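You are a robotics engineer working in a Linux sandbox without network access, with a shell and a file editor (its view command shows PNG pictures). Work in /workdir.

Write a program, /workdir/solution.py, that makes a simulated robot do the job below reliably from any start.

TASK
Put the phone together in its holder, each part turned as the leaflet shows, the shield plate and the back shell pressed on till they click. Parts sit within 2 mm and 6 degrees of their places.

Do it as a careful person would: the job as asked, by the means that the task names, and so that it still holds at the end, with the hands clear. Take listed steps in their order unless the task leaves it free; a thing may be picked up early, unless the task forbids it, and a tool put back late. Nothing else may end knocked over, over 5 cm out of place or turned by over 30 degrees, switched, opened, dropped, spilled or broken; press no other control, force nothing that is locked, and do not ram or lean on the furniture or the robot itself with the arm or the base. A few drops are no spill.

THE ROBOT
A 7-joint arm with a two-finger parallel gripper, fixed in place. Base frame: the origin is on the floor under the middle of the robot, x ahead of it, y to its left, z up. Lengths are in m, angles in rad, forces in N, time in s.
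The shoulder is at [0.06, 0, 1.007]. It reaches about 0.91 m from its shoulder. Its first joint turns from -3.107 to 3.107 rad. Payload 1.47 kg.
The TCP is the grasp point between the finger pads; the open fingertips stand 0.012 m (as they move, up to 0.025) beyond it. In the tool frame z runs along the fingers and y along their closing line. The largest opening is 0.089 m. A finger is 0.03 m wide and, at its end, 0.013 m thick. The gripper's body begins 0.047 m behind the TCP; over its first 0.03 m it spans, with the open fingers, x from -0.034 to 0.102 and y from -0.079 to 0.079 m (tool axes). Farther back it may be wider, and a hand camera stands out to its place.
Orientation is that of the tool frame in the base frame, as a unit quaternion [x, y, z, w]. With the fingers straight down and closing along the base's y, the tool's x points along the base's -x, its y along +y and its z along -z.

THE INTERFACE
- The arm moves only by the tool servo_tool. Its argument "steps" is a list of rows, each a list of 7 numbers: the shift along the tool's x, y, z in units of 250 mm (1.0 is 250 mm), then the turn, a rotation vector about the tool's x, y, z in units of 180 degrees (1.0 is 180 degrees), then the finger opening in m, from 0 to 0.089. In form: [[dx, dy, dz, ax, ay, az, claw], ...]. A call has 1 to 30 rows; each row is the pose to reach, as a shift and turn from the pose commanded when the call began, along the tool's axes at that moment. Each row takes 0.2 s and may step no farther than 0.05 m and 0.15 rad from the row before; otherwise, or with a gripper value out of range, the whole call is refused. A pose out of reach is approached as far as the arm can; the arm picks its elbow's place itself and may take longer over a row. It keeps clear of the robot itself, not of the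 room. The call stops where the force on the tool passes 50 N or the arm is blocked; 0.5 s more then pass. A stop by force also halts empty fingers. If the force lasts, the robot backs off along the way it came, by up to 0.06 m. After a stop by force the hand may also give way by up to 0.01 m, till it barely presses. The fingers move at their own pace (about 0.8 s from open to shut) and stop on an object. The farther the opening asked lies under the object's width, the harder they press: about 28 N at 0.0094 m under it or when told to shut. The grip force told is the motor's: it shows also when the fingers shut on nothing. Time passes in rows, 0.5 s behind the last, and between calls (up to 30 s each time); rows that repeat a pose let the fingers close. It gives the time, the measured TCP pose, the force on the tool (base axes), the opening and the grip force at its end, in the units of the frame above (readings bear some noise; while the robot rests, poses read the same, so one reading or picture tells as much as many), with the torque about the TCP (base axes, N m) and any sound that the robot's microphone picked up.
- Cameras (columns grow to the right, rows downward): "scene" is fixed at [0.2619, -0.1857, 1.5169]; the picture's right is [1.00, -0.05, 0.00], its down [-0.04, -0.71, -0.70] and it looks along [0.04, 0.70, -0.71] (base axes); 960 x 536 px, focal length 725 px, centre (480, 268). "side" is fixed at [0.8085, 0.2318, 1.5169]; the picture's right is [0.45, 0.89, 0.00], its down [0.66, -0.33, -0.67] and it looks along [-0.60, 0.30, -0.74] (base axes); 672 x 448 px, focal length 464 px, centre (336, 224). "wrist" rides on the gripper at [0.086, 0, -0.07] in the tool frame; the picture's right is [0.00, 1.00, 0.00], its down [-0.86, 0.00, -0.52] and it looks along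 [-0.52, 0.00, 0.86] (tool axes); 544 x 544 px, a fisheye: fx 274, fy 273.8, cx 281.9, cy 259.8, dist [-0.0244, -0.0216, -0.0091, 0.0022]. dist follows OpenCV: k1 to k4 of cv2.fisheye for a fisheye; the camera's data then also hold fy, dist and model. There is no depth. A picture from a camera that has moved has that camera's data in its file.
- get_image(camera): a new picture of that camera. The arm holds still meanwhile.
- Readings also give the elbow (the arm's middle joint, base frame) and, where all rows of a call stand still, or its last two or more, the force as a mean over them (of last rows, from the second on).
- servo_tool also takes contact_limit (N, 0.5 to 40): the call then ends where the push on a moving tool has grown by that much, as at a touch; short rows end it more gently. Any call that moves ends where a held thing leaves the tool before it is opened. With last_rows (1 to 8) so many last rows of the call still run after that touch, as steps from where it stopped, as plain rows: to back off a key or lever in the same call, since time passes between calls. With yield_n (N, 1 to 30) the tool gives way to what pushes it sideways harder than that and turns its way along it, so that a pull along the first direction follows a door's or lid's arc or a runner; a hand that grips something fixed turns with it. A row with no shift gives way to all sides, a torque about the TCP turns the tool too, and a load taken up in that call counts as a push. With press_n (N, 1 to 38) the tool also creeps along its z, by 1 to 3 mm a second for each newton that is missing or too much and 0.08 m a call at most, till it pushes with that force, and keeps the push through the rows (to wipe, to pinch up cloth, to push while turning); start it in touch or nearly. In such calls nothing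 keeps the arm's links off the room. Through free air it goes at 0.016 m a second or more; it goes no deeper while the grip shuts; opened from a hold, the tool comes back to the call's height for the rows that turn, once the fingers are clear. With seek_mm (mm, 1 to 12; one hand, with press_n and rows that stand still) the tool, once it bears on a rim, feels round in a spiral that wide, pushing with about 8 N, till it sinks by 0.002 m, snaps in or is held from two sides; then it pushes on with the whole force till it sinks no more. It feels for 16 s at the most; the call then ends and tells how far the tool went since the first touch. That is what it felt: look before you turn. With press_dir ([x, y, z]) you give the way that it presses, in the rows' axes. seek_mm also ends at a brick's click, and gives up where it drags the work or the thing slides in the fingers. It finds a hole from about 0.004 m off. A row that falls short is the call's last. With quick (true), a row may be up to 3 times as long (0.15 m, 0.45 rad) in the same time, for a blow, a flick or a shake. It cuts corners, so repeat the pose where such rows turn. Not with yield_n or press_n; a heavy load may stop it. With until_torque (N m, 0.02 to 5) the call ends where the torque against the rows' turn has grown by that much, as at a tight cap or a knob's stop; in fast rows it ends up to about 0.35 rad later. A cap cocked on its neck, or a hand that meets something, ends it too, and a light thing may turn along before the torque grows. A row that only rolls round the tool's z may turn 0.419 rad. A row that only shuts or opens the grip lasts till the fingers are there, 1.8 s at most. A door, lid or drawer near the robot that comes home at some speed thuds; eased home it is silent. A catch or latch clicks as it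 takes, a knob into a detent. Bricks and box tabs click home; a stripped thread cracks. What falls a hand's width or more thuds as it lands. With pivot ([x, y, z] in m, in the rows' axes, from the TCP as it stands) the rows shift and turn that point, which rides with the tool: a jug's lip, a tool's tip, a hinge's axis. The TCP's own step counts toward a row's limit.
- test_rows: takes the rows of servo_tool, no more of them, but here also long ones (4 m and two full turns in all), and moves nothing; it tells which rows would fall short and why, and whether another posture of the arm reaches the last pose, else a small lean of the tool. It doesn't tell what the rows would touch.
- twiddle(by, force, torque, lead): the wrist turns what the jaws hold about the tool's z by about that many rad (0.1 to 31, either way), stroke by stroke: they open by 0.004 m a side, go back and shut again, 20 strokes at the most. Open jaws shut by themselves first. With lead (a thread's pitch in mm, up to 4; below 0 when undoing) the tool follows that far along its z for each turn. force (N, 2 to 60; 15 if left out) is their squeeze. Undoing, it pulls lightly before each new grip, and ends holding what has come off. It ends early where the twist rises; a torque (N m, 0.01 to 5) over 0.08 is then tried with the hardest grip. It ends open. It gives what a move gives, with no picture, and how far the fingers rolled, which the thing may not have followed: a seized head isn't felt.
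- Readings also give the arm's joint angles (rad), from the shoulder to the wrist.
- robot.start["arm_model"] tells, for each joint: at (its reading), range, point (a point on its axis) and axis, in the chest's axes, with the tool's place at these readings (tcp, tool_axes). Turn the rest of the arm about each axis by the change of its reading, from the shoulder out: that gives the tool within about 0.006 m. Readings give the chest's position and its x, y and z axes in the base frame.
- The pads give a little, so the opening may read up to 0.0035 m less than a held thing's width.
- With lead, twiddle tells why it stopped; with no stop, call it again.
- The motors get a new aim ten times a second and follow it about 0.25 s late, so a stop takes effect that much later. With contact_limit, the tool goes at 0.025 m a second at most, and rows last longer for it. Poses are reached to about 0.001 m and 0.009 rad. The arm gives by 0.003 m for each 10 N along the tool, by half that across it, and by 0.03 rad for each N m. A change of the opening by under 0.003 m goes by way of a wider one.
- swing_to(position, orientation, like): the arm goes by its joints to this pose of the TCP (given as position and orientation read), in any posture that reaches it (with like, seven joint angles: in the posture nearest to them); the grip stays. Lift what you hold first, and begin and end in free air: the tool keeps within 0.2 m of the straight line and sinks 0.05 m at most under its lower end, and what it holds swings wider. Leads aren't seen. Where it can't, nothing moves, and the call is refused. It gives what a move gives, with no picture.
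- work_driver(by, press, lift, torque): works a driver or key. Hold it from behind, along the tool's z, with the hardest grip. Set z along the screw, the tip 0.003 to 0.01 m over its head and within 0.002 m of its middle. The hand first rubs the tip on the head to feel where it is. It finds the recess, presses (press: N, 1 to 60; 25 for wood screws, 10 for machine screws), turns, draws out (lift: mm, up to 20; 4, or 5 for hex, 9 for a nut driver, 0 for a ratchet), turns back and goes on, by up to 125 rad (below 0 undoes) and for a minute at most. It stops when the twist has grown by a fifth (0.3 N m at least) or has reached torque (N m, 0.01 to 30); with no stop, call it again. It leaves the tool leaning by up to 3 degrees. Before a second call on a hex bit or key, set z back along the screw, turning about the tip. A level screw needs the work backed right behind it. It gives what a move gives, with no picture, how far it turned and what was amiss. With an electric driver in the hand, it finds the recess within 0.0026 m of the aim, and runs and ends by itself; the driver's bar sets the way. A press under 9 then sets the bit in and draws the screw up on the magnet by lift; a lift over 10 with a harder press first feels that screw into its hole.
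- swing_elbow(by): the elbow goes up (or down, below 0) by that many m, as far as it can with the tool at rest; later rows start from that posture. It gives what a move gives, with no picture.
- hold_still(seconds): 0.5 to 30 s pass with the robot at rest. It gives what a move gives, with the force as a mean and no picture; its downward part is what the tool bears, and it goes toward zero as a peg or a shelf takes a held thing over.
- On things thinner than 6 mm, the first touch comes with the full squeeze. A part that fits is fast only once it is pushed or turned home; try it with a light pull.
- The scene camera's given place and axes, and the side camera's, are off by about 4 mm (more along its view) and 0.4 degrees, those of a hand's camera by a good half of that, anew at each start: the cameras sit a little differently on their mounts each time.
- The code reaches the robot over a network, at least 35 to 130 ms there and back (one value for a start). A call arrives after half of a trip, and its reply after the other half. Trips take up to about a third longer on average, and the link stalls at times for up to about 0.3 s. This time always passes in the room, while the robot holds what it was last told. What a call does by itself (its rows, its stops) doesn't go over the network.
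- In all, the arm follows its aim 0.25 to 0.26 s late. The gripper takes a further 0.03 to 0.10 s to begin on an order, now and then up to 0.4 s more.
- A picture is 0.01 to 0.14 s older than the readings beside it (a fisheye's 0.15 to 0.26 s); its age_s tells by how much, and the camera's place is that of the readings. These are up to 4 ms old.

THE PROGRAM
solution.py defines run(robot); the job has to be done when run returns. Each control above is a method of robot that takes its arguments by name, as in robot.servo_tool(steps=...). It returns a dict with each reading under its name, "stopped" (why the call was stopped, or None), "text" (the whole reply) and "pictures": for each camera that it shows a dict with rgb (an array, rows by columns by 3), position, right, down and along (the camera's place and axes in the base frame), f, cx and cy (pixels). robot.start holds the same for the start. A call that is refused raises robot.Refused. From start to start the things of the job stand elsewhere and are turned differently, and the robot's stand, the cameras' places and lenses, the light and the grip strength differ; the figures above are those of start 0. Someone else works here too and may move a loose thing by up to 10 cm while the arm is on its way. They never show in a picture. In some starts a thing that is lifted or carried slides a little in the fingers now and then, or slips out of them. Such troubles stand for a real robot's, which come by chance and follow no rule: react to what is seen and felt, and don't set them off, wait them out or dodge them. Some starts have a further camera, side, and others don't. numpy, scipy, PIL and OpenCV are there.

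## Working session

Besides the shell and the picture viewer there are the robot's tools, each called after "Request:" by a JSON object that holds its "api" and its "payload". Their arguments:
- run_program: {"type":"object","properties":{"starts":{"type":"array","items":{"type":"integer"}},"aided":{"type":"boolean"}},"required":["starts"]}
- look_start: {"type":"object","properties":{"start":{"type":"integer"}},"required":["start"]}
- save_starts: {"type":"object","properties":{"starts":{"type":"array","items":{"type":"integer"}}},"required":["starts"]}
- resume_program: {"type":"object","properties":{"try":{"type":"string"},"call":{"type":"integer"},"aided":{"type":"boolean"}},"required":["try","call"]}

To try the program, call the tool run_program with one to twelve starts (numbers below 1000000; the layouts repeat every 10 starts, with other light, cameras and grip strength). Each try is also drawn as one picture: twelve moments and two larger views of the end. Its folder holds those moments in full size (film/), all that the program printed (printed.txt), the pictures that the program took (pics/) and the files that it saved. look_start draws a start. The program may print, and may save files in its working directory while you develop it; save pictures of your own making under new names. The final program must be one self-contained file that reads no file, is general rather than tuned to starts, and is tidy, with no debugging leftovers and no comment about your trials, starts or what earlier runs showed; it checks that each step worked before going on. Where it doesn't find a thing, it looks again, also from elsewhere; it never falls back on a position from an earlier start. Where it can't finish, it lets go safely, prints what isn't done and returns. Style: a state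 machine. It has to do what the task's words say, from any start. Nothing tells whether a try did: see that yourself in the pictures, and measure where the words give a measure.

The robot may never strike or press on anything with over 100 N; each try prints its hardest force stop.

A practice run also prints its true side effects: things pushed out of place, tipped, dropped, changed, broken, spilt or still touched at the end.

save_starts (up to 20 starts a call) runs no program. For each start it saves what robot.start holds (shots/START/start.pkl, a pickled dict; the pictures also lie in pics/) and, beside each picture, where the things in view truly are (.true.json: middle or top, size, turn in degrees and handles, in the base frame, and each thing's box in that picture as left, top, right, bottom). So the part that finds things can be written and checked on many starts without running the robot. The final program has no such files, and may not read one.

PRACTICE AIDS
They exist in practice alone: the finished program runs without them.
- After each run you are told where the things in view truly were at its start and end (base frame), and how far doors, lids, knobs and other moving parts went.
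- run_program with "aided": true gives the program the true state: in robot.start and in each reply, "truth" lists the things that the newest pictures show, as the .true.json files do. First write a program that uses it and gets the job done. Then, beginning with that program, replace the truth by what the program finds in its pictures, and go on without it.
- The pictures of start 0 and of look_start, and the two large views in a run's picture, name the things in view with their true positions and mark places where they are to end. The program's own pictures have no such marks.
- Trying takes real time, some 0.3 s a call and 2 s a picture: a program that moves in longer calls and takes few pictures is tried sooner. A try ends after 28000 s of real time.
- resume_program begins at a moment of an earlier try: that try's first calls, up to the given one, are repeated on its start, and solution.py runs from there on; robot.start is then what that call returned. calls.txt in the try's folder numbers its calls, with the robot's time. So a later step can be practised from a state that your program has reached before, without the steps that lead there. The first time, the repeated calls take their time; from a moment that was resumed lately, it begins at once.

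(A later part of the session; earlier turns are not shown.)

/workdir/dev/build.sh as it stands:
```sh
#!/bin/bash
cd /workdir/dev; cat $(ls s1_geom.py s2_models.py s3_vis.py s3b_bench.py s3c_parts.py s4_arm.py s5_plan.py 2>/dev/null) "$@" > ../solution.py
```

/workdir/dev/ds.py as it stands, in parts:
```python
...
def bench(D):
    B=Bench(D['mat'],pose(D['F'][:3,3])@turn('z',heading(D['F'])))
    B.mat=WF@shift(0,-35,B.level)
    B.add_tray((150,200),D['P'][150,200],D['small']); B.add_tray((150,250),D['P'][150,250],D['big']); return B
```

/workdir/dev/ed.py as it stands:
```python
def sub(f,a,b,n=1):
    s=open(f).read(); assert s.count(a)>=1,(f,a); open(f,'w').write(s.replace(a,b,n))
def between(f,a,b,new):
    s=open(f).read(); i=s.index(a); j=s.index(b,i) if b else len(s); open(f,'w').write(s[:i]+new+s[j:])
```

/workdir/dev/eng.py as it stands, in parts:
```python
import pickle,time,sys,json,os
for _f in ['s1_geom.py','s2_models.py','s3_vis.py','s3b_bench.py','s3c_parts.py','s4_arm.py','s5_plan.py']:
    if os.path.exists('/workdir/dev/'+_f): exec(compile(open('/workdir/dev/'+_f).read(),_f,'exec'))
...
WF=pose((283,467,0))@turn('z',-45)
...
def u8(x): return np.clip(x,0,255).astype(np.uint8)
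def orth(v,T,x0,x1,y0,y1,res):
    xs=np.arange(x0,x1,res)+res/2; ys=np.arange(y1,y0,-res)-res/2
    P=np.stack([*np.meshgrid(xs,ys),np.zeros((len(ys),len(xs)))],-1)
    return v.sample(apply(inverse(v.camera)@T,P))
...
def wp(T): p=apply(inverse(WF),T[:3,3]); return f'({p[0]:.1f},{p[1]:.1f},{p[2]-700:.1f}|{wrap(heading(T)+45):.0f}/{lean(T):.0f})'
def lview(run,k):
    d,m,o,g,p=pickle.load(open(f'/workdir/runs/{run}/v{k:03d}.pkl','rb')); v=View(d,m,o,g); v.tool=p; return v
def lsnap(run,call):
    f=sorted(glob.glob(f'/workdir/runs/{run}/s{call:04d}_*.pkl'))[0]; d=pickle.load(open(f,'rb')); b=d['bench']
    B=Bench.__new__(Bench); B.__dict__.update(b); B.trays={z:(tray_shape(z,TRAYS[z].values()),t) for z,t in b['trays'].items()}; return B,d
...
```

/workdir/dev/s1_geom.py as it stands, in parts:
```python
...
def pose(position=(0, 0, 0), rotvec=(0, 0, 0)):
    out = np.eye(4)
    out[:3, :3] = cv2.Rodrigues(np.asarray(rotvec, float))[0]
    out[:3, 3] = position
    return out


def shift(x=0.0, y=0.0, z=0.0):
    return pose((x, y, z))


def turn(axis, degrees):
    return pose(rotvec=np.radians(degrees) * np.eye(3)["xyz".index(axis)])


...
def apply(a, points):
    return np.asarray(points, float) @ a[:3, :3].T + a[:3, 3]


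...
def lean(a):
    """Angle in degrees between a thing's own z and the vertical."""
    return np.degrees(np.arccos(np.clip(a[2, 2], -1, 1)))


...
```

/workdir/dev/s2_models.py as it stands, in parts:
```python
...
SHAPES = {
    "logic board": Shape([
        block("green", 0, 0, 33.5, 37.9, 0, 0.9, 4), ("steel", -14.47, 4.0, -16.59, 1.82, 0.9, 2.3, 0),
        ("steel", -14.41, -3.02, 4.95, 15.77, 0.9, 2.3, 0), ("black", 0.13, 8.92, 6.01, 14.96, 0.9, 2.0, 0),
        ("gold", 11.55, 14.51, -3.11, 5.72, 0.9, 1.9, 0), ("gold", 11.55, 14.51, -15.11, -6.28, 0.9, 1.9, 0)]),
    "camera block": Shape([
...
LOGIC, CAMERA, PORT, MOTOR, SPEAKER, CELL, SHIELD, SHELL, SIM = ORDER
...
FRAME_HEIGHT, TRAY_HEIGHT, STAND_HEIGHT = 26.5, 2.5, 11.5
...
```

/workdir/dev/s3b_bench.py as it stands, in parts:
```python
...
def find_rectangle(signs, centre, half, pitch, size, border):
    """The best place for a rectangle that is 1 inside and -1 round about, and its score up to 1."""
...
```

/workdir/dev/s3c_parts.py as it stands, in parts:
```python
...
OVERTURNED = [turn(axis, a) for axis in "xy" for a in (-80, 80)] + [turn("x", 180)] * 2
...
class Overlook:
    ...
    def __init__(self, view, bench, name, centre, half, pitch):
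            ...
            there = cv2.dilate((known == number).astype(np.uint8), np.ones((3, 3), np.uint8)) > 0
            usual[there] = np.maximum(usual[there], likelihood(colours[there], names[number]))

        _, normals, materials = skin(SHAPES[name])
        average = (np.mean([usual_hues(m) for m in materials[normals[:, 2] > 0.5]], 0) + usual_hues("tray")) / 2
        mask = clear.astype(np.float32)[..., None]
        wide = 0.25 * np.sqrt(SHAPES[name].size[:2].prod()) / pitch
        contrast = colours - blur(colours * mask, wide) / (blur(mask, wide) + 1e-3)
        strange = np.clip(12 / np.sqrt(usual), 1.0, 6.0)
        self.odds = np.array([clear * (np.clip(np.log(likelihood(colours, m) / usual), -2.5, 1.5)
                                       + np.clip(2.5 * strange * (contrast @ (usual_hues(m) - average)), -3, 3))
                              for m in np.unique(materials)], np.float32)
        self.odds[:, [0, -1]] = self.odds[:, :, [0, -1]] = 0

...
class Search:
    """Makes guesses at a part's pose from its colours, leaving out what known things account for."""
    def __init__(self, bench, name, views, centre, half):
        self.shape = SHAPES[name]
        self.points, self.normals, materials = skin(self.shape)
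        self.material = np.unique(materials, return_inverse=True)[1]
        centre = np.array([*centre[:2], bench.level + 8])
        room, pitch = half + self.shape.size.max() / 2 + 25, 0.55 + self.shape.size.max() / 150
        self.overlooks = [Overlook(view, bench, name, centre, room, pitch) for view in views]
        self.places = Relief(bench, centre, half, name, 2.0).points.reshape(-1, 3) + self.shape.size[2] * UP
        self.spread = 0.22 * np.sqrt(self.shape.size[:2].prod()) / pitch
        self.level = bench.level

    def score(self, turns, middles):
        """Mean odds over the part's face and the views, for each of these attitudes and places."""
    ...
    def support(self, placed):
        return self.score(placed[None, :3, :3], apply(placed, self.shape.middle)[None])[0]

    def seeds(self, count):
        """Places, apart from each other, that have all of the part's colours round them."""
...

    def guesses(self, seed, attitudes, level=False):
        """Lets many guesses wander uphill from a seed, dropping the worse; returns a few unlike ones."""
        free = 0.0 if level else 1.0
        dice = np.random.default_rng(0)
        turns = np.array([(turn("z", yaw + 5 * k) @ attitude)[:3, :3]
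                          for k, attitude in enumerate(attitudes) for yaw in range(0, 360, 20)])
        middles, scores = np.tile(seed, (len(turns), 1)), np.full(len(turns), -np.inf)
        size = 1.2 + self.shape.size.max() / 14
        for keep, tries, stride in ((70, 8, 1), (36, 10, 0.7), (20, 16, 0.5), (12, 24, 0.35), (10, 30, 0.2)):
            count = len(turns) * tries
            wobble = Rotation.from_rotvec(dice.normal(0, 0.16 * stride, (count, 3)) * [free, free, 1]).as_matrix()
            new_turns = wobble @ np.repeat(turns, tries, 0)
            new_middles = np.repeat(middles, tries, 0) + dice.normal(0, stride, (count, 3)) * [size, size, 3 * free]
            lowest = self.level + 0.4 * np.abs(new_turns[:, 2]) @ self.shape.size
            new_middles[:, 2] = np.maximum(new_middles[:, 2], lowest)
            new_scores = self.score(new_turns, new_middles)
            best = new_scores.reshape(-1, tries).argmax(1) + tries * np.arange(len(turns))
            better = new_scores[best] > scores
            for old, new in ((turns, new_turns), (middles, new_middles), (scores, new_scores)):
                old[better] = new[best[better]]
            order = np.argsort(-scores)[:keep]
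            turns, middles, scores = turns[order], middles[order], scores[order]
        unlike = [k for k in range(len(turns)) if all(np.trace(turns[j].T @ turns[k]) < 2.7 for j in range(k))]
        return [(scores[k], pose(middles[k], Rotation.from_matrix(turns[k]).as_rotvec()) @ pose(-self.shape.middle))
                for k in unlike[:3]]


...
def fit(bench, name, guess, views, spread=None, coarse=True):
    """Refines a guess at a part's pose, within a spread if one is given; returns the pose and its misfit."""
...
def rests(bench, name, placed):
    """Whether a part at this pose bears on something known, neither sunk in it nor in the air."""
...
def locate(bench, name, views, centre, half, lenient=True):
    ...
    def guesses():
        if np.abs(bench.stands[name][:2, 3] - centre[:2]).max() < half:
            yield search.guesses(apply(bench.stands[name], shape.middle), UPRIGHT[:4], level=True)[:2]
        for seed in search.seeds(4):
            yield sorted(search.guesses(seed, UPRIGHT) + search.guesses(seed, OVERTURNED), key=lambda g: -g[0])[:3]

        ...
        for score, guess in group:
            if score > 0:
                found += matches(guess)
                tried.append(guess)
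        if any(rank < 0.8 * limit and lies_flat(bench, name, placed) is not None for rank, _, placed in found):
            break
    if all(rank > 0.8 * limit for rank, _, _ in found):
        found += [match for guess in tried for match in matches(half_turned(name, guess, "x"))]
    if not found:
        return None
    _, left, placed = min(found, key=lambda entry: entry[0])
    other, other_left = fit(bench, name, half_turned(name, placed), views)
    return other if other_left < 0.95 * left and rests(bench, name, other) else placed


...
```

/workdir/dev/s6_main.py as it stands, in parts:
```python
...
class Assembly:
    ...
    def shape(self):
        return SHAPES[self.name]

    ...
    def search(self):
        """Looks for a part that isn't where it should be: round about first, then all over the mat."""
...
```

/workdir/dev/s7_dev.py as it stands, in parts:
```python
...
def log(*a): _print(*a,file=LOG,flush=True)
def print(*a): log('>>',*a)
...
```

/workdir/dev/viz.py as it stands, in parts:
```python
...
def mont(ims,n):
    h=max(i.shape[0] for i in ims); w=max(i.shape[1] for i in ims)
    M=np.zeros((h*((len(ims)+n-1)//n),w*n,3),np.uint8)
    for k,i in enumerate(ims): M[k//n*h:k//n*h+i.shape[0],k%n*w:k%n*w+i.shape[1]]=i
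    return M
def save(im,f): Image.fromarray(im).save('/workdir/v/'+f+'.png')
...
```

```bash
cd /workdir/dev; export OMP_NUM_THREADS=1; cat > t_c.py <<'EOF'
from eng import *
run='048_start166'; B,d=lsnap(run,344)
P=WF@shift(-206.8,-13.6,748)
ims=[u8(orth(lview(run,k),P,-45,45,-45,45,0.25)[0]) for k in (55,56,57,58,64,65,66,67)]
save(mont(ims,4),'c')
views=[lview(run,k) for k in (55,56,57,58)]
S=Search(B,CAMERA,views,B.trays[150,200][1][:3,3],130)
print([wp(pose(s)) for s in S.seeds(8)])
for sc,g in S.guesses(P[:3,3],OVERTURNED): 
    p,q=fit(B,CAMERA,g,views); print(sc,wp(g),wp(p),q,S.support(p),rests(B,CAMERA,p))
g=WF@shift(-206.8,-13.6,750)@turn('z',60)@turn('x',180); p,q=fit(B,CAMERA,g,views); print(wp(g),wp(p),q,S.support(p),rests(B,CAMERA,p))
EOF
python t_c.py
```

```text
['(-172.8,-97.3,49.9|45/0)', '(-88.0,27.1,47.4|45/0)', '(-174.2,-30.9,49.9|45/0)', '(-73.8,-21.0,51.4|45/0)', '(-213.8,-11.1,49.9|45/0)', '(-261.9,-39.4,49.9|45/0)', '(-88.0,7.3,47.4|45/0)', '(-253.4,20.0,49.9|45/0)']
0.33750836782419785 (-209.6,-13.2,48.0|-114/67) (-208.8,-12.0,43.7|-119/73) 0.58604543877541 0.1363622712944164 False
0.32223997149304495 (-208.4,-11.2,48.1|60/62) (-208.6,-12.2,43.8|61/76) 0.4986928004523337 0.08768932410660472 False
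0.22632585763366245 (-209.1,-10.2,52.5|67/71) (-209.9,-12.1,45.6|57/62) 1.1710878736555184 0.28882189211543124 False
(-206.8,-13.6,50.0|60/180) (-206.3,-13.5,49.4|61/175) 0.2675591971532561 -0.29309548184982376 True
```

View /workdir/v/c.png

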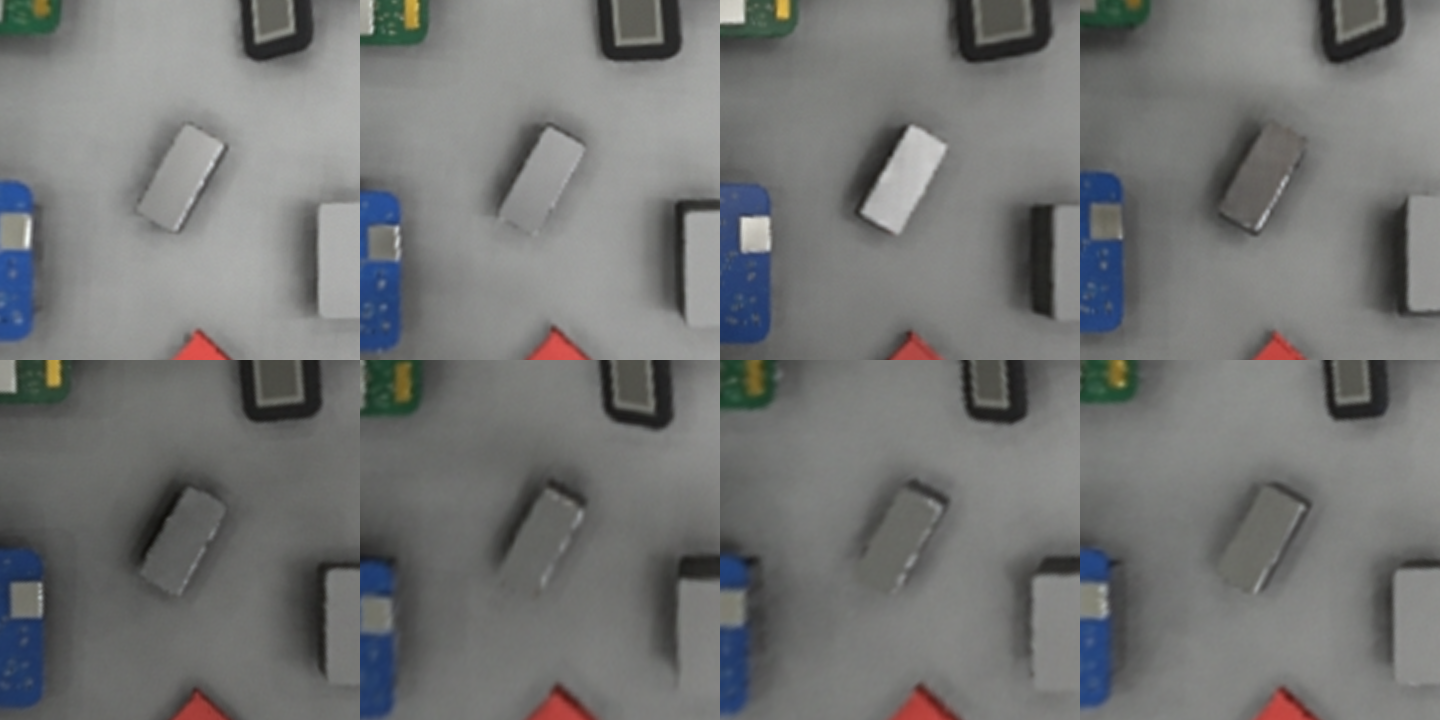

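```bash
cd /workdir/dev; export OMP_NUM_THREADS=1; cat > e2.py <<'EOF'
from ed import *
f='s3c_parts.py'
sub(f,'''        strange = np.clip(''','''        on_tray = np.abs(self.near * (self.eye[2] - bench.level - TRAY_HEIGHT) - 1) < 0.003
        self.relief = np.clip(contrast[..., 0], -0.1, 0.1).astype(np.float32) * (clear & on_tray)
        strange = np.clip(''')
sub(f,'''        self.level = bench.level

    def score''','''        self.level, self.square = bench.level, (centre, room, pitch)

    def score''')
sub(f,'''    def guesses(self, seed, attitudes''','''    def face_down(self):
        """The likeliest pose for a part that has a tray's colour and stands out only by its shadow."""
        shadows = sum(overlook.shadows for overlook in self.overlooks)
        return find_rectangle(shadows, *self.square, self.shape.size[:2], 3)[1] @ turn("x", 180)

    def guesses(self, seed, attitudes''')
sub(f,'self.relief =','self.shadows =')
sub(f,'''    if not found:
        return None
''','''    if not found and name == CAMERA:
        placed, left = fit(bench, name, search.face_down(), views)
        return placed if left < 0.8 * limit and lean(placed) > 170 and rests(bench, name, placed) else None
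    if not found:
        return None
''')
EOF
python e2.py; cat > t_c2.py <<'EOF'
from eng import *
import re
run='048_start166'; B,d=lsnap(run,344)
for ks,c in (((55,56,57,58),B.trays[150,200][1][:3,3]),((64,65,66,67),B.stands[CAMERA][:3,3]),((68,69,70,71),B.stands[CAMERA][:3,3])):
    views=[lview(run,k) for k in ks]; t=time.time()
    g=Search(B,CAMERA,views,c,125).face_down(); p,q=fit(B,CAMERA,g,views); print(wp(g),wp(p),round(q,2),rests(B,CAMERA,p),f'{time.time()-t:.1f}')
# false finds: the camera is known but we hide it under another name
for s in range(140,150):
    run=f'045_start{s}'; fs=sorted(glob.glob(f'/workdir/runs/{run}/s*_next_part.pkl')); B,d=lsnap(run,int(re.findall(r's(\d+)_next',fs[0])[0]))
    k=int(re.search(r'survey .* pic (\d+)',open(f'/workdir/runs/{run}/log.txt').read()).group(1))
    SHAPES['x']=SHAPES[CAMERA]
    if CAMERA in B.parts: B.parts['x']=B.parts.pop(CAMERA)
    out=[]
    for ks,size in ((range(k,k+4),(150,200)),(range(k+4,k+7),(150,250))):
        views=[lview(run,j) for j in ks]
        g=Search(B,CAMERA,views,B.trays[size][1][:3,3],125).face_down(); p,q=fit(B,CAMERA,g,views); out.append(f'{wp(p)} {q:.2f} {rests(B,CAMERA,p)}')
    print(s,*out)
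EOF
python t_c2.py
```

```text
(-206.4,-14.1,50.2|60/180) (-206.3,-13.5,49.4|61/175) 0.27 True 2.3
(-206.0,-13.5,50.2|63/180) (-206.4,-13.5,48.1|60/173) 0.44 False 2.6
(-206.0,-13.5,50.2|63/180) (-206.0,-13.4,49.6|61/176) 0.32 True 3.2
140 (-274.1,37.3,44.3|90/174) 0.33 False (204.6,-89.3,42.9|-180/173) 0.85 False
141 (-274.1,-29.3,42.7|90/167) 0.34 False (183.7,24.6,43.5|-179/155) 1.15 False
142 (-275.4,-30.5,40.4|90/144) 0.17 False (194.8,-85.9,45.7|176/171) 0.47 False
143 (-165.1,24.0,48.6|177/142) 0.79 False (194.5,-90.5,45.2|173/173) 0.41 False
144 (-274.0,-30.7,43.2|90/168) 0.18 False (185.6,24.0,44.2|-179/155) 0.23 False
145 (-274.3,39.2,44.8|90/178) 0.35 False (207.7,-89.2,43.4|179/169) 0.98 False
146 (-274.7,-30.7,42.1|90/158) 0.27 False (200.6,-84.0,44.7|-180/171) 0.77 False
147 (-274.8,-33.6,41.6|90/160) 0.18 False (189.7,-89.8,42.3|174/165) 0.85 False
148 (-274.6,-31.6,41.7|90/155) 0.22 False (214.4,-88.2,45.0|176/174) 0.75 False
149 (-274.1,40.3,43.6|89/164) 0.34 False (209.9,-84.1,44.4|-174/167) 1.02 False
```

```bash
cd /workdir/dev; export OMP_NUM_THREADS=1; cat > e2.py <<'EOF'
from ed import *
f='s3c_parts.py'
between(f,'        on_tray = ','        strange =','''        on_tray = clear & (np.abs(self.near * (self.eye[2] - bench.level - TRAY_HEIGHT) - 1) < 0.003)
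        on_tray = cv2.erode(on_tray.astype(np.uint8), np.ones((11, 11), np.uint8))
        self.shadows = np.clip(contrast[..., 0], -0.1, 0.1).astype(np.float32) * on_tray
''')
between(f,'    if not found and name == CAMERA:','    if not found:','''    if not found and name == CAMERA:
        guess = search.face_down()
        placed, left = fit(bench, name, guess, views)
        stays = np.abs(apply(placed, shape.corners) - apply(guess, shape.corners)).max() < 3
        return placed if stays and left < 0.8 * limit and rests(bench, name, placed) else None
''')
EOF
python e2.py; python t_c2.py
```

```text
(-206.4,-14.1,50.2|60/180) (-206.3,-13.5,49.4|61/175) 0.27 True 3.6
(-206.0,-13.5,50.2|63/180) (-206.4,-13.5,48.1|60/173) 0.44 False 4.1
(-206.0,-13.5,50.2|63/180) (-206.0,-13.4,49.6|61/176) 0.32 True 3.7
140 (-183.1,-46.4,44.8|140/129) 1.42 False (187.7,-88.7,44.7|177/165) 0.71 False
141 (-274.1,-28.2,42.5|90/165) 0.36 False (204.1,-92.2,43.0|-179/170) 1.09 False
142 (-191.0,-31.4,47.9|88/115) 0.87 False (189.8,-85.5,45.3|175/178) 0.51 False
143 (-165.1,24.0,48.6|177/142) 0.79 False (191.5,-90.1,44.2|173/168) 0.46 False
144 (-175.6,26.1,42.7|146/144) 0.73 False (195.9,-91.1,47.4|-177/155) 0.98 False
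145 (-184.2,-113.5,41.7|95/165) 0.26 False (191.3,-88.6,44.1|179/165) 0.82 False
146 (-184.2,-33.1,47.4|88/135) 1.34 False (199.4,-84.1,45.4|-179/179) 0.80 False
147 (-176.4,-113.4,41.0|100/154) 0.55 False (188.8,-89.6,42.4|173/162) 0.90 False
148 (-184.9,-31.6,48.8|92/129) 1.41 False (206.9,-87.5,44.8|178/172) 0.76 False
149 (-190.9,-31.6,45.6|106/113) 1.28 False (210.3,-84.5,43.7|-173/169) 1.08 False
```

```bash
cd /workdir/dev; ./build.sh s6_main.py s7_dev.py; python -c "import ast;ast.parse(open('/workdir/solution.py').read())"; grep -c "def hook" ../solution.py
```

```text
0
```

Request:
{"api": "run_program", "payload": {"starts": [170,171,172,173,174,175,176,177,178,179]}}

```text
start 170: the program ran to its end; ended at 1107 s after 712 calls; force stops 0; side effects: none; picture: runs/049_start170/film.png
truly, at the start (base frame, m): logic board middle [0.143, 0.658, 0.753], turned -49.0 degrees; camera block middle [0.187, 0.601, 0.751], turned -46.0 degrees; port board middle [0.086, 0.616, 0.755], turned -34.0 degrees; coin motor middle [0.094, 0.557, 0.747], turned -21.0 degrees; small loudspeaker middle [0.144, 0.578, 0.752], turned -66.0 degrees; pouch cell middle [0.341, 0.236, 0.756], turned -45.0 degrees; sim carrier middle [0.075, 0.518, 0.746], turned -43.0 degrees; shield plate middle [0.41, 0.303, 0.755], turned -44.0 degrees; back shell middle [0.471, 0.366, 0.756], turned -45.0 degrees; empty phone frame middle [0.283, 0.467, 0.772], turned -45.0 degrees; leaflet middle [0.418, 0.727, 0.873], turned -59.0 degrees
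truly, at the end (base frame, m): logic board middle [0.246, 0.494, 0.774], turned -45.0 degrees; port board middle [0.315, 0.425, 0.772], turned -45.0 degrees; pouch cell middle [0.287, 0.462, 0.773], turned -45.0 degrees; sim carrier middle [0.238, 0.487, 0.771], turned -45.0 degrees; shield plate middle [0.283, 0.467, 0.776], turned -45.0 degrees; back shell middle [0.283, 0.467, 0.776], turned -45.0 degrees; empty phone frame middle [0.283, 0.467, 0.772], turned -45.0 degrees; leaflet middle [0.418, 0.727, 0.873], turned -59.0 degrees
<find_bench><calibrate><survey>|log:ipsipli|cam:ipsipsipli|por:ipli|coi:ipsiplini|lou:ipsipli|pou:ipli|shi:iplin*Si|bac:iplin*Si|sim:ipsip<insert><push_home>|Non:<finish> OK [] cpu 135

start 171: the program ran to its end; ended at 948 s after 580 calls; force stops 0; side effects: none; picture: runs/049_start171/film.png
truly, at the start (base frame, m): logic board middle [0.132, 0.666, 0.755], turned -43.0 degrees; camera block middle [0.123, 0.597, 0.748], turned -43.0 degrees; port board middle [0.082, 0.62, 0.755], turned -45.0 degrees; coin motor middle [0.083, 0.562, 0.747], turned -69.0 degrees; small loudspeaker middle [0.143, 0.56, 0.755], turned -45.0 degrees; pouch cell middle [0.337, 0.235, 0.756], turned -44.0 degrees; sim carrier middle [0.106, 0.509, 0.751], turned -37.0 degrees; shield plate middle [0.411, 0.298, 0.755], turned -56.0 degrees; back shell middle [0.471, 0.366, 0.756], turned -45.0 degrees
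truly, at the end (base frame, m): logic board middle [0.246, 0.494, 0.774], turned -45.0 degrees; camera block middle [0.266, 0.513, 0.774], turned -44.0 degrees; port board middle [0.315, 0.425, 0.772], turned -45.0 degrees; small loudspeaker middle [0.315, 0.425, 0.774], turned -46.0 degrees; pouch cell middle [0.288, 0.462, 0.773], turned -45.0 degrees; sim carrier middle [0.237, 0.487, 0.771], turned -45.0 degrees; shield plate middle [0.283, 0.467, 0.776], turned -45.0 degrees; back shell middle [0.283, 0.467, 0.776], turned -45.0 degrees; empty phone frame middle [0.283, 0.467, 0.772], turned -45.0 degrees; leaflet middle [0.457, 0.656, 0.873], turned -47.0 degrees
<find_bench><calibrate><survey>|log:ipli|cam:ipsipli|por:iplini|coi:ipsipli|lou:ipli|pou:ipli|shi:iplin*Si|bac:iplin*Si|sim:ipsip<insert><push_home>|Non:<finish> OK [] cpu 110

start 172: the program ran to its end; ended at 958 s after 601 calls; force stops 0; side effects: none; picture: runs/049_start172/film.png
truly, at the start (base frame, m): logic board middle [0.134, 0.672, 0.755], turned -45.0 degrees; camera block middle [0.131, 0.603, 0.748], turned -73.0 degrees; port board middle [0.083, 0.62, 0.755], turned -45.0 degrees; coin motor middle [0.094, 0.578, 0.747], turned -44.0 degrees; small loudspeaker middle [0.143, 0.56, 0.755], turned -45.0 degrees; pouch cell middle [0.346, 0.234, 0.756], turned -48.0 degrees; sim carrier middle [0.057, 0.545, 0.746], turned -47.0 degrees; shield plate middle [0.403, 0.306, 0.755], turned -53.0 degrees; back shell middle [0.473, 0.358, 0.756], turned -45.0 degrees
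truly, at the end (base frame, m): logic board middle [0.246, 0.494, 0.774], turned -45.0 degrees; camera block middle [0.266, 0.513, 0.774], turned -45.0 degrees; port board middle [0.315, 0.425, 0.772], turned -45.0 degrees; small loudspeaker middle [0.315, 0.425, 0.774], turned -45.0 degrees; pouch cell middle [0.288, 0.461, 0.773], turned -45.0 degrees; sim carrier middle [0.238, 0.487, 0.771], turned -45.0 degrees; shield plate middle [0.283, 0.467, 0.776], turned -45.0 degrees; back shell middle [0.283, 0.467, 0.776], turned -45.0 degrees; empty phone frame middle [0.283, 0.467, 0.772], turned -45.0 degrees; leaflet middle [0.396, 0.707, 0.873], turned -47.0 degrees
<find_bench><calibrate><survey>|log:ipli|cam:ipsipli|por:ipli|coi:ipsipli|lou:iplini|pou:ipli|shi:iplin*Si|bac:iplin*Si|sim:ipsip<insert><push_home>|Non:<finish> OK [] cpu 104

start 173: the program ran to its end; ended at 983 s after 613 calls; force stops 0; side effects: none; picture: runs/049_start173/film.png
truly, at the start (base frame, m): logic board middle [0.142, 0.649, 0.752], turned -64.0 degrees; camera block middle [0.185, 0.601, 0.748], turned -49.0 degrees; port board middle [0.082, 0.62, 0.755], turned -45.0 degrees; coin motor middle [0.057, 0.576, 0.747], turned -46.0 degrees; small loudspeaker middle [0.123, 0.558, 0.751], turned -7.0 degrees; pouch cell middle [0.343, 0.23, 0.756], turned -50.0 degrees; sim carrier middle [0.095, 0.512, 0.755], turned -45.0 degrees; shield plate middle [0.405, 0.299, 0.755], turned -45.0 degrees; back shell middle [0.471, 0.366, 0.756], turned -45.0 degrees; empty phone frame middle [0.283, 0.467, 0.772], turned -45.0 degrees
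truly, at the end (base frame, m): logic board middle [0.246, 0.494, 0.774], turned -44.0 degrees; camera block middle [0.266, 0.513, 0.774], turned -45.0 degrees; port board middle [0.315, 0.425, 0.772], turned -44.0 degrees; small loudspeaker middle [0.315, 0.425, 0.774], turned -45.0 degrees; pouch cell middle [0.288, 0.462, 0.773], turned -45.0 degrees; sim carrier middle [0.238, 0.487, 0.771], turned -45.0 degrees; shield plate middle [0.283, 0.467, 0.776], turned -45.0 degrees; back shell middle [0.283, 0.467, 0.776], turned -45.0 degrees; empty phone frame middle [0.283, 0.467, 0.772], turned -45.0 degrees; leaflet middle [0.396, 0.731, 0.873], turned -54.0 degrees
<find_bench><calibrate><survey>|log:ipsipli|cam:ipsipli|por:ipli<search>i|coi:ipsipli|lou:ipsipli|pou:ipli|shi:iplin*Si|bac:iplin*Si|sim:ip<insert><push_home>|Non:<finish> OK [] cpu 155

start 174: the program ran to its end; ended at 904 s after 576 calls; force stops 0; side effects: none; picture: runs/049_start174/film.png
truly, at the start (base frame, m): logic board middle [0.134, 0.672, 0.755], turned -45.0 degrees; camera block middle [0.166, 0.636, 0.748], turned -56.0 degrees; port board middle [0.082, 0.62, 0.755], turned -45.0 degrees; small loudspeaker middle [0.142, 0.58, 0.751], turned -47.0 degrees; pouch cell middle [0.342, 0.229, 0.756], turned -51.0 degrees; sim carrier middle [0.081, 0.566, 0.746], turned -49.0 degrees; shield plate middle [0.405, 0.313, 0.755], turned -47.0 degrees; back shell middle [0.471, 0.366, 0.756], turned -45.0 degrees
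truly, at the end (base frame, m): logic board middle [0.246, 0.494, 0.774], turned -45.0 degrees; camera block middle [0.266, 0.512, 0.774], turned -44.0 degrees; port board middle [0.314, 0.425, 0.772], turned -45.0 degrees; small loudspeaker middle [0.315, 0.425, 0.774], turned -45.0 degrees; pouch cell middle [0.288, 0.462, 0.773], turned -45.0 degrees; sim carrier middle [0.238, 0.486, 0.771], turned -45.0 degrees; shield plate middle [0.283, 0.467, 0.776], turned -45.0 degrees; back shell middle [0.283, 0.467, 0.776], turned -45.0 degrees; empty phone frame middle [0.283, 0.467, 0.772], turned -45.0 degrees; leaflet middle [0.432, 0.662, 0.873], turned -41.0 degrees
<find_bench><calibrate><survey>|log:ipli|cam:ipsipli|por:ipli|coi:ipsipsipli|lou:ipsipli|pou:ipli|shi:iplin*Si|bac:iplin*Si|sim:ipsip<insert><push_home>|Non:<finish> OK [] cpu 112

start 175: the program ran to its end; ended at 1046 s after 639 calls; force stops 0; side effects: none; picture: runs/049_start175/film.png
truly, at the start (base frame, m): logic board middle [0.144, 0.661, 0.754], turned -44.0 degrees; camera block middle [0.175, 0.59, 0.748], turned -39.0 degrees; port board middle [0.081, 0.618, 0.755], turned -40.0 degrees; small loudspeaker middle [0.133, 0.57, 0.751], turned -45.0 degrees; pouch cell middle [0.341, 0.236, 0.756], turned -45.0 degrees; sim carrier middle [0.095, 0.512, 0.755], turned -45.0 degrees; shield plate middle [0.402, 0.294, 0.755], turned -42.0 degrees; back shell middle [0.469, 0.37, 0.756], turned -46.0 degrees; empty phone frame middle [0.283, 0.467, 0.772], turned -45.0 degrees
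truly, at the end (base frame, m): logic board middle [0.246, 0.494, 0.774], turned -45.0 degrees; camera block middle [0.266, 0.513, 0.774], turned -46.0 degrees; port board middle [0.315, 0.425, 0.772], turned -45.0 degrees; small loudspeaker middle [0.315, 0.425, 0.774], turned -44.0 degrees; pouch cell middle [0.287, 0.462, 0.773], turned -45.0 degrees; sim carrier middle [0.238, 0.487, 0.771], turned -45.0 degrees; shield plate middle [0.283, 0.467, 0.776], turned -45.0 degrees; back shell middle [0.283, 0.467, 0.776], turned -45.0 degrees; empty phone frame middle [0.283, 0.467, 0.772], turned -45.0 degrees; leaflet middle [0.487, 0.664, 0.873], turned -37.0 degrees
<find_bench><calibrate><survey>|log:ipsiplini|cam:ipsipli|por:iplini|coi:ipsiplini|lou:ipsipli|pou:ipli|shi:iplin*Si|bac:iplin*Si|sim:ip<insert><push_home>|Non:<finish> OK [] cpu 127

start 176: the program ran to its end; ended at 1036 s after 639 calls; force stops 0; side effects: none; picture: runs/049_start176/film.png
truly, at the start (base frame, m): logic board middle [0.134, 0.672, 0.755], turned -45.0 degrees; camera block middle [0.125, 0.603, 0.748], turned -36.0 degrees; port board middle [0.082, 0.62, 0.755], turned -45.0 degrees; coin motor middle [0.035, 0.573, 0.756], turned -45.0 degrees; small loudspeaker middle [0.179, 0.622, 0.751], turned -41.0 degrees; pouch cell middle [0.34, 0.242, 0.756], turned -42.0 degrees; sim carrier middle [0.08, 0.564, 0.746], turned -52.0 degrees; shield plate middle [0.416, 0.297, 0.755], turned -43.0 degrees; back shell middle [0.471, 0.366, 0.756], turned -45.0 degrees; empty phone frame middle [0.283, 0.467, 0.772], turned -45.0 degrees
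truly, at the end (base frame, m): logic board middle [0.246, 0.494, 0.774], turned -45.0 degrees; port board middle [0.315, 0.425, 0.772], turned -44.0 degrees; small loudspeaker middle [0.315, 0.425, 0.774], turned -45.0 degrees; pouch cell middle [0.288, 0.462, 0.773], turned -45.0 degrees; sim carrier middle [0.238, 0.487, 0.771], turned -45.0 degrees; shield plate middle [0.283, 0.467, 0.776], turned -45.0 degrees; back shell middle [0.283, 0.467, 0.776], turned -45.0 degrees; empty phone frame middle [0.283, 0.467, 0.772], turned -45.0 degrees; leaflet middle [0.449, 0.667, 0.873], turned -46.0 degrees
<find_bench><calibrate><survey>|log:ipli|cam:ipsiplipsipsiplini|por:ipli|coi:ipli|lou:ipsipli|pou:ipli|shi:iplin*Si|bac:iplini|sim:ipsip<insert><push_home>|Non:<finish> OK [] cpu 118

start 177: the program ran to its end; ended at 887 s after 546 calls; force stops 0; side effects: none; picture: runs/049_start177/film.png
truly, at the start (base frame, m): logic board middle [0.125, 0.664, 0.755], turned -39.0 degrees; camera block middle [0.161, 0.627, 0.748], turned -42.0 degrees; port board middle [0.082, 0.62, 0.755], turned -45.0 degrees; small loudspeaker middle [0.144, 0.56, 0.755], turned -41.0 degrees; pouch cell middle [0.341, 0.236, 0.756], turned -45.0 degrees; sim carrier middle [0.078, 0.553, 0.746], turned -63.0 degrees; shield plate middle [0.401, 0.299, 0.755], turned -38.0 degrees; back shell middle [0.471, 0.366, 0.756], turned -45.0 degrees
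truly, at the end (base frame, m): logic board middle [0.247, 0.494, 0.774], turned -45.0 degrees; camera block middle [0.266, 0.513, 0.774], turned -44.0 degrees; port board middle [0.315, 0.425, 0.772], turned -46.0 degrees; small loudspeaker middle [0.315, 0.425, 0.774], turned -46.0 degrees; pouch cell middle [0.288, 0.462, 0.773], turned -45.0 degrees; sim carrier middle [0.237, 0.487, 0.771], turned -45.0 degrees; shield plate middle [0.283, 0.467, 0.776], turned -45.0 degrees; back shell middle [0.283, 0.467, 0.776], turned -45.0 degrees; empty phone frame middle [0.283, 0.467, 0.772], turned -45.0 degrees; leaflet middle [0.417, 0.695, 0.873], turned -52.0 degrees
<find_bench><calibrate><survey>|log:ipli|cam:ipsiplini|por:ipli<search>i|coi:ipsipli|lou:ipli|pou:ipli|shi:iplin*Si|bac:iplin*Si|sim:ipsip<insert><push_home>|Non:<finish> OK [] cpu 107

start 178: the program ran to its end; ended at 880 s after 557 calls; force stops 0; side effects: none; picture: runs/049_start178/film.png
truly, at the start (base frame, m): logic board middle [0.125, 0.668, 0.755], turned -50.0 degrees; camera block middle [0.148, 0.621, 0.748], turned -67.0 degrees; port board middle [0.084, 0.619, 0.755], turned -45.0 degrees; coin motor middle [0.059, 0.586, 0.747], turned -37.0 degrees; small loudspeaker middle [0.145, 0.554, 0.755], turned -50.0 degrees; pouch cell middle [0.346, 0.233, 0.756], turned -50.0 degrees; sim carrier middle [0.085, 0.529, 0.746], turned -27.0 degrees; shield plate middle [0.414, 0.304, 0.755], turned -46.0 degrees; back shell middle [0.464, 0.372, 0.756], turned -43.0 degrees; empty phone frame middle [0.283, 0.467, 0.772], turned -45.0 degrees
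truly, at the end (base frame, m): logic board middle [0.246, 0.494, 0.774], turned -44.0 degrees; port board middle [0.315, 0.425, 0.772], turned -45.0 degrees; small loudspeaker middle [0.315, 0.425, 0.774], turned -45.0 degrees; pouch cell middle [0.288, 0.462, 0.773], turned -46.0 degrees; shield plate middle [0.283, 0.467, 0.776], turned -45.0 degrees; back shell middle [0.283, 0.467, 0.776], turned -45.0 degrees; empty phone frame middle [0.283, 0.467, 0.772], turned -45.0 degrees; leaflet middle [0.486, 0.68, 0.873], turned -41.0 degrees
<find_bench><calibrate><survey>|log:ipli|cam:ipsipli|por:ipli|coi:ipsipli|lou:ipli|pou:ipli|shi:iplin*Si|bac:iplin*Si|sim:ip<shove>ipsip<insert><push_home>|Non:<finish> OK [] cpu 93

start 179: the program ran to its end; ended at 916 s after 620 calls; force stops 0; side effects: none; picture: runs/049_start179/film.png
truly, at the start (base frame, m): logic board middle [0.145, 0.645, 0.751], turned -44.0 degrees; camera block middle [0.207, 0.617, 0.748], turned -47.0 degrees; port board middle [0.078, 0.616, 0.755], turned -46.0 degrees; coin motor middle [0.109, 0.584, 0.747], turned -41.0 degrees; small loudspeaker middle [0.143, 0.561, 0.755], turned -34.0 degrees; pouch cell middle [0.347, 0.235, 0.756], turned -40.0 degrees; sim carrier middle [0.073, 0.554, 0.746], turned -24.0 degrees; shield plate middle [0.407, 0.306, 0.755], turned -47.0 degrees; back shell middle [0.471, 0.366, 0.756], turned -45.0 degrees; empty phone frame middle [0.283, 0.467, 0.772], turned -45.0 degrees
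truly, at the end (base frame, m): logic board middle [0.246, 0.494, 0.774], turned -45.0 degrees; port board middle [0.315, 0.425, 0.772], turned -45.0 degrees; small loudspeaker middle [0.315, 0.425, 0.774], turned -46.0 degrees; pouch cell middle [0.287, 0.462, 0.773], turned -45.0 degrees; sim carrier middle [0.238, 0.487, 0.771], turned -45.0 degrees; shield plate middle [0.283, 0.467, 0.776], turned -45.0 degrees; back shell middle [0.283, 0.467, 0.776], turned -45.0 degrees; empty phone frame middle [0.283, 0.467, 0.772], turned -45.0 degrees; leaflet middle [0.425, 0.673, 0.873], turned -49.0 degrees
<find_bench><calibrate><survey>|log:ipsipli|cam:ipsipli|por:ipli|coi:ipsipli|lou:ipli|pou:ipli|shi:iplin*Si|bac:iplin*Si|sim:ipsip<insert><push_home>|Non:<finish> OK [] cpu 109
```

```bash
cd /workdir/runs; mkdir -p ../dev/bak049; cp ../dev/s*.py ../dev/bak049/; awk '/^lay_in back/,/^next_part sim/' 049_start176/log.txt | cut -c1-160; echo; awk '/^lay_in camera/,/^next_part port/' 049_start176/log.txt | cut -c1-160 | grep -v "settle\|grip " | head -40; for s in 173 177; do echo; awk '/^lay_in port/,/^next_part coin/' 049_start$s/log.txt | cut -c1-160; done; tail -12 049_start178/log.txt | cut -c1-160
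```

```text
lay_in back shell call 494 pic 92 t845
    fit 1 (0.1,-2.0,84.4|-0/0) q0.82 [-0.51 -0.02  0.15  0.15 -0.1  -0.01]
    settle True [-0.02 -0.15 -0.31 -0.03 -0.33  0.12] [-0.6  0.8  2.8] 10s
    grip 65.0 -> 64.8 0.0N tip 776.3 [ 0.  -0.5 -0.9]
inspect back shell call 513 pic 93 t866
    fit 2 (-0.2,-0.6,74.9|-0/0) q0.46 [-0.15 -0.08  1.57 -0.02  0.14 -0.1 ]
    SEAT back shell True [ 0.16 -0.1   1.74] [-0.15 -0.08  1.57 -0.02  0.14 -0.1 ]
nudge back shell call 520 pic 95 t878
    rub 2.5 True (-0.3,-0.7,103.4|90/180) 778.8 [-0.3 -0.7  2.9]
    rub 2.5 True (-0.3,-0.7,103.4|90/180) 778.8 [0.  0.5 2.6]
    rub 6.0 True (-0.5,-1.1,102.4|90/180) 777.8 [ 1.7 -0.4  5.9]
    rub 10.0 True (-0.5,-1.1,102.3|90/180) 777.7 [ 1.8 -2.3  9.7]
inspect back shell call 530 pic 95 t901
    fit 2 (-0.2,-0.5,73.7|0/1) q0.63 [-0.13 -0.02 -0.17 -0.89  0.67 -0.05]
    SEAT back shell True [ 0.11 -0.05  1.5 ] [-0.13 -0.02  0.33 -0.89  0.67 -0.05]
part_done back shell call 536 pic 97 t911
>> The back shell is in its place.
next_part sim carrier call 536 pic 97 t911

lay_in camera block call 120 pic 31 t252
    fit 1 (-45.1,18.5,84.2|0/1) q0.33 [-0.25  0.01  0.37  0.36 -0.33  0.  ]
inspect camera block call 139 pic 32 t271
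    fit 2 (-44.8,25.6,74.9|-0/57) q0.41 [-0.16  5.87  4.53 56.57  0.35 -0.67]
    SEAT camera block False [ 3.69 -0.41  9.02] [-0.16  5.87  4.53 56.57  0.35 -0.67]
pick camera block call 145 pic 34 t281
    plan f-90 t0 r-1 a-4 d5.2 o7 > (-95.7,73.6,42.0|135/0)
    fit 1 (-44.7,25.7,75.3|0/56) q0.24 [ 0.09  0.4   0.11 -0.09  0.32  0.59]
set_down camera block call 162 pic 35 t317
inspect camera block call 171 pic 35 t337
    fit 2 (-95.7,73.5,41.8|135/3) q0.23 [-0.08  0.06 -0.23  2.72  0.45 -0.11]
pick camera block call 178 pic 37 t351
    plan f-135 t0 r-0 a0 d5.2 o7 > (-164.9,-33.7,53.5|-0/0)
    fit 1 (-95.9,73.6,42.0|135/0) q0.15 [ 0.17  0.22  0.01 -0.02 -0.   -0.18]
set_down camera block call 187 pic 38 t364
inspect camera block call 193 pic 38 t377
    fit 2 (-164.6,-33.7,53.7|-0/4) q0.25 [ 0.36  0.01  0.19 -3.59  0.29  0.03]
pick camera block call 200 pic 40 t388
    plan f90 t0 r-0 a0 d8.6 o7 > (-44.6,19.7,70.4|0/0)
    fit 1 (-164.4,-33.7,53.5|0/0) q0.19 [ 0.17 -0.14  0.   -0.01 -0.    0.36]
    fit 1 (-163.9,-34.0,53.5|0/0) q0.26 [ 0.27 -0.46  0.    0.   -0.17 -0.  ]
lay_in camera block call 209 pic 42 t404
    fit 1 (-45.3,19.7,84.0|0/1) q0.34 [-0.11  0.01 -0.18 -1.08 -0.36  0.  ]
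inspect camera block call 219 pic 43 t416
    fit 2 (-44.3,21.6,73.3|1/28) q0.30 [ 0.29  1.88  2.94 28.35  0.56  0.45]
    SEAT camera block False [0.72 0.57 5.56] [ 0.29  1.88  2.94 28.35  0.56  0.45]
nudge camera block call 225 pic 45 t426
    rub 2.5 True (-44.5,19.9,105.4|90/180) 780.8 [-0.8 -0.6  2.4]
    rub 2.5 True (-44.4,19.1,101.0|90/180) 776.4 [1.4 0.5 2.5]
inspect camera block call 234 pic 45 t448
    fit 2 (-44.5,18.9,71.1|0/2) q0.24 [ 0.11 -0.77  0.2  -2.    0.04  0.19]
    SEAT camera block True [0.69 0.19 0.91] [ 0.11 -0.77  0.7  -2.    0.04  0.19]
part_done camera block call 240 pic 47 t458
>> The camera block is in its place.
next_part port board call 240 pic 47 t458

lay_in port board call 200 pic 42 t374
    fit 1 (52.4,-7.1,89.6|0/1) q0.67 [-0.02  0.   -0.13 -0.2   0.08  0.  ]
    settle True [ 0.12 -0.18  0.48  0.07 -0.14  0.1 ] [-0.2  0.  -0.6] 5s
    grip 25.1 -> 24.8 0.1N tip 778.2 [-0.4 -0.7  0.3]
inspect port board call 212 pic 43 t389
    fit 2 (51.8,-7.2,71.1|0/2) q0.65 [ 0.15  0.1   0.1   0.15 -2.33 -0.03]
    locate port board None
search port board call 219 pic 45 t401
    locate port board (51.9,-7.3,71.0|0/2)
inspect port board call 229 pic 49 t428
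    fit 2 (51.9,-7.2,71.0|0/1) q0.51 [-0.04  0.11 -0.02 -1.81 -1.44 -0.1 ]
    SEAT port board True [0.27 0.2  0.34] [ 0.21  0.16  0.06 -0.91  0.05  0.2 ]
part_done port board call 235 pic 51 t442
>> The port board is in its place.
next_part coin motor call 235 pic 51 t442

lay_in port board call 174 pic 40 t326
    fit 1 (51.6,-8.0,88.7|0/1) q0.58 [-0.14  0.01 -0.1  -0.6   0.15 -0.  ]
    settle True [-0.14 -0.22  0.47 -0.06 -0.05 -0.18] [ 0.5 -0.8  0.1] 4s
    grip 25.0 -> 24.7 0.1N tip 777.5 [0.1 0.8 0.7]
inspect port board call 186 pic 41 t341
    fit 2 (51.9,-6.9,70.8|-1/1) q0.63 [-0.05  0.3   0.41  0.85  1.06 -0.92]
    locate port board None
search port board call 192 pic 43 t351
    locate port board (52.0,-7.0,71.1|-1/1)
inspect port board call 202 pic 47 t379
    fit 2 (51.9,-6.7,70.9|-1/2) q0.51 [-0.02  0.28 -0.18 -0.74  0.28 -0.12]
    SEAT port board True [ 0.49 -0.91  1.08] [-0.03  0.46  0.49 -1.57 -0.82 -0.92]
part_done port board call 208 pic 49 t397
>> The port board is in its place.
next_part coin motor call 208 pic 49 t397
    fit 1 (-46.0,-48.6,71.6|0/0) q0.35 [-0.32 -0.    0.89  0.44 -0.38  0.06]
    settle True [-0.19  0.25  0.08 -0.24  0.21  0.24] [0.  1.1 0.5] 9s
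    grip 22.1 -> 21.9 0.1N tip 760.9 [ 0.8 -0.3 -0.1]
push_home sim carrier call 529 pic 93 t854
    grip 0.0 -> 0.1 22.3N tip 782.3 [-0.4 -0.3  0.8]
    settle False [-0.06 -0.41 -0.98 -0.11 -0.04  0.15] [ 0.1 -0.4 -0.2] 5s
    push True (-46.8,-46.4,92.4|90/180) 767.8 [-2.6 -5.3  1.5]
part_done sim carrier call 556 pic 93 t879
>> The sim carrier is in its place.
next_part None call 556 pic 93 t879
finish None call 556 pic 93 t879
>> The phone is put together.
```

```bash
cd /workdir/runs; cat 049_start176/printed.txt | head; grep -n -i "snap\|click\|pop" 049_start176/calls.txt | cut -c1-250 | head; sed -n 1,3p 049_start176/calls.txt | cut -c1-300
```

```text
<find_bench><calibrate><survey>|log:ipli|cam:ipsiplipsipsiplini|por:ipli|coi:ipli|lou:ipsipli|pou:ipli|shi:iplin*Si|bac:iplini|sim:ipsip<insert><push_home>|Non:<finish> OK [] cpu 118
1 7.4 s servo_tool
2 7.5 s get_image
3 12.1 s servo_tool
```

```bash
cd /workdir/dev; export OMP_NUM_THREADS=1; cat > t_q.py <<'EOF'
import re,glob,collections,numpy as np
Q=collections.defaultdict(list); F=collections.defaultdict(list)
for f in sorted(glob.glob('/workdir/runs/04[2-9]_start*/log.txt')+glob.glob('/workdir/runs/05*_start*/log.txt')):
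    if '048' in f: continue
    L=open(f).read().split('\n'); last=None
    for i,l in enumerate(L):
        m=re.match(r'(\w+) (.*) call',l)
        if m and m.group(1)=='inspect':
            q=re.search(r'\((.*?)\|.*q([\d.]+) \[(.*)\]',L[i+1])
            if not q: continue
            d=np.array(q.group(3).split(),float); p=np.array(q.group(1).split(','),float)
            nxt=L[i+2]; inframe=abs(p[0])<70 and abs(p[1])<35
            if np.abs(d[:2]).max()<1.5 and np.abs(d[3:]).max()<12: Q[m.group(2),inframe].append(float(q.group(2)))
            if last=='lay_in' and m.group(2) in('camera block','coin motor','port board','logic board','loudspeaker') and f[14:17] in ('045','049','050','051','052','053'):
                s=[x for x in L[i+1:i+4] if 'SEAT' in x]
                if s and 'False' in s[0]: F[m.group(2)].append((f[14:26],re.findall(r'\[(.*?)\]',s[0])[1]))
                else: F[m.group(2)].append(None)
        if m: last=m.group(1)
for k,v in sorted(Q.items()): v=np.sort(v); print(k,len(v),np.median(v),v[-6:])
for k,v in F.items():
    print(k,len(v),'fails',sum(x is not None for x in v))
    for x in v:
        if x: print('   ',x)
EOF
python t_q.py
```

```text
('back shell', np.False_) 37 0.45 [0.5  0.52 0.52 0.52 0.53 0.61]
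('back shell', np.True_) 88 0.555 [0.65 0.65 0.65 0.65 0.66 0.66]
('camera block', np.False_) 120 0.21 [0.39 0.41 0.48 0.48 1.22 4.74]
('camera block', np.True_) 41 0.17 [0.23 0.23 0.23 0.24 0.26 0.59]
('coin motor', np.False_) 65 0.29 [0.57 0.98 1.71 1.72 2.54 2.72]
('coin motor', np.True_) 12 0.215 [0.22 0.26 0.29 0.4  0.41 0.63]
('logic board', np.False_) 70 0.25 [0.3  0.3  0.32 0.32 0.32 0.34]
('logic board', np.True_) 42 0.365 [0.45 0.46 0.46 0.46 0.49 0.9 ]
('loudspeaker', np.False_) 70 0.12 [0.15 0.16 0.16 0.16 0.16 0.18]
('loudspeaker', np.True_) 41 0.16 [0.22 0.23 0.24 0.25 0.28 1.  ]
('port board', np.False_) 65 0.34 [0.43 0.43 0.43 0.45 0.46 1.5 ]
('port board', np.True_) 41 0.55 [0.62 0.62 0.62 0.63 0.63 0.65]
('pouch cell', np.False_) 37 0.43 [0.48 0.48 0.48 0.49 0.49 0.51]
('pouch cell', np.True_) 53 0.56 [0.58 0.59 0.6  0.6  0.6  0.61]
('shield plate', np.False_) 35 0.37 [0.4  0.41 0.42 0.42 0.43 1.15]
('shield plate', np.True_) 64 0.55 [0.62 0.62 0.62 0.64 0.64 0.64]
('sim carrier', np.False_) 90 0.19 [0.24 0.25 0.25 0.25 0.27 0.28]
logic board 20 fails 3
    ('045_start142', ' 1.57 -0.27  1.34  0.24 -5.68 -1.34')
    ('045_start149', ' 2.6  -3.1   3.26 -1.84  0.26 -6.59')
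    ('049_start175', '-0.26 -2.36  1.99 -5.58 -0.28 -1.11')
camera block 21 fails 5
    ('045_start142', '  0.03  -4.09   3.2  -27.93  -0.04   1.2 ')
    ('045_start146', '-0.07  4.18  4.25 32.93 -0.05  0.13')
    ('049_start176', '-0.16  5.87  4.53 56.57  0.35 -0.67')
    ('049_start176', ' 0.29  1.88  2.94 28.35  0.56  0.45')
    ('049_start177', ' 0.02  1.65  3.27 29.49  0.56  3.08')
port board 20 fails 2
    ('049_start171', '  1.93   4.76   4.2    8.7  -10.04  -8.75')
    ('049_start175', '-2.74 -0.31  3.01  0.59 15.39  0.88')
coin motor 20 fails 2
    ('049_start170', '-2.73 -0.36  2.07 -4.08 26.49 -6.17')
    ('049_start175', ' -3.47  -3.6    4.49   1.39  -9.61 164.57')
loudspeaker 20 fails 1
    ('049_start172', '-3.97  0.03  2.42  0.45  8.8   1.54')
```

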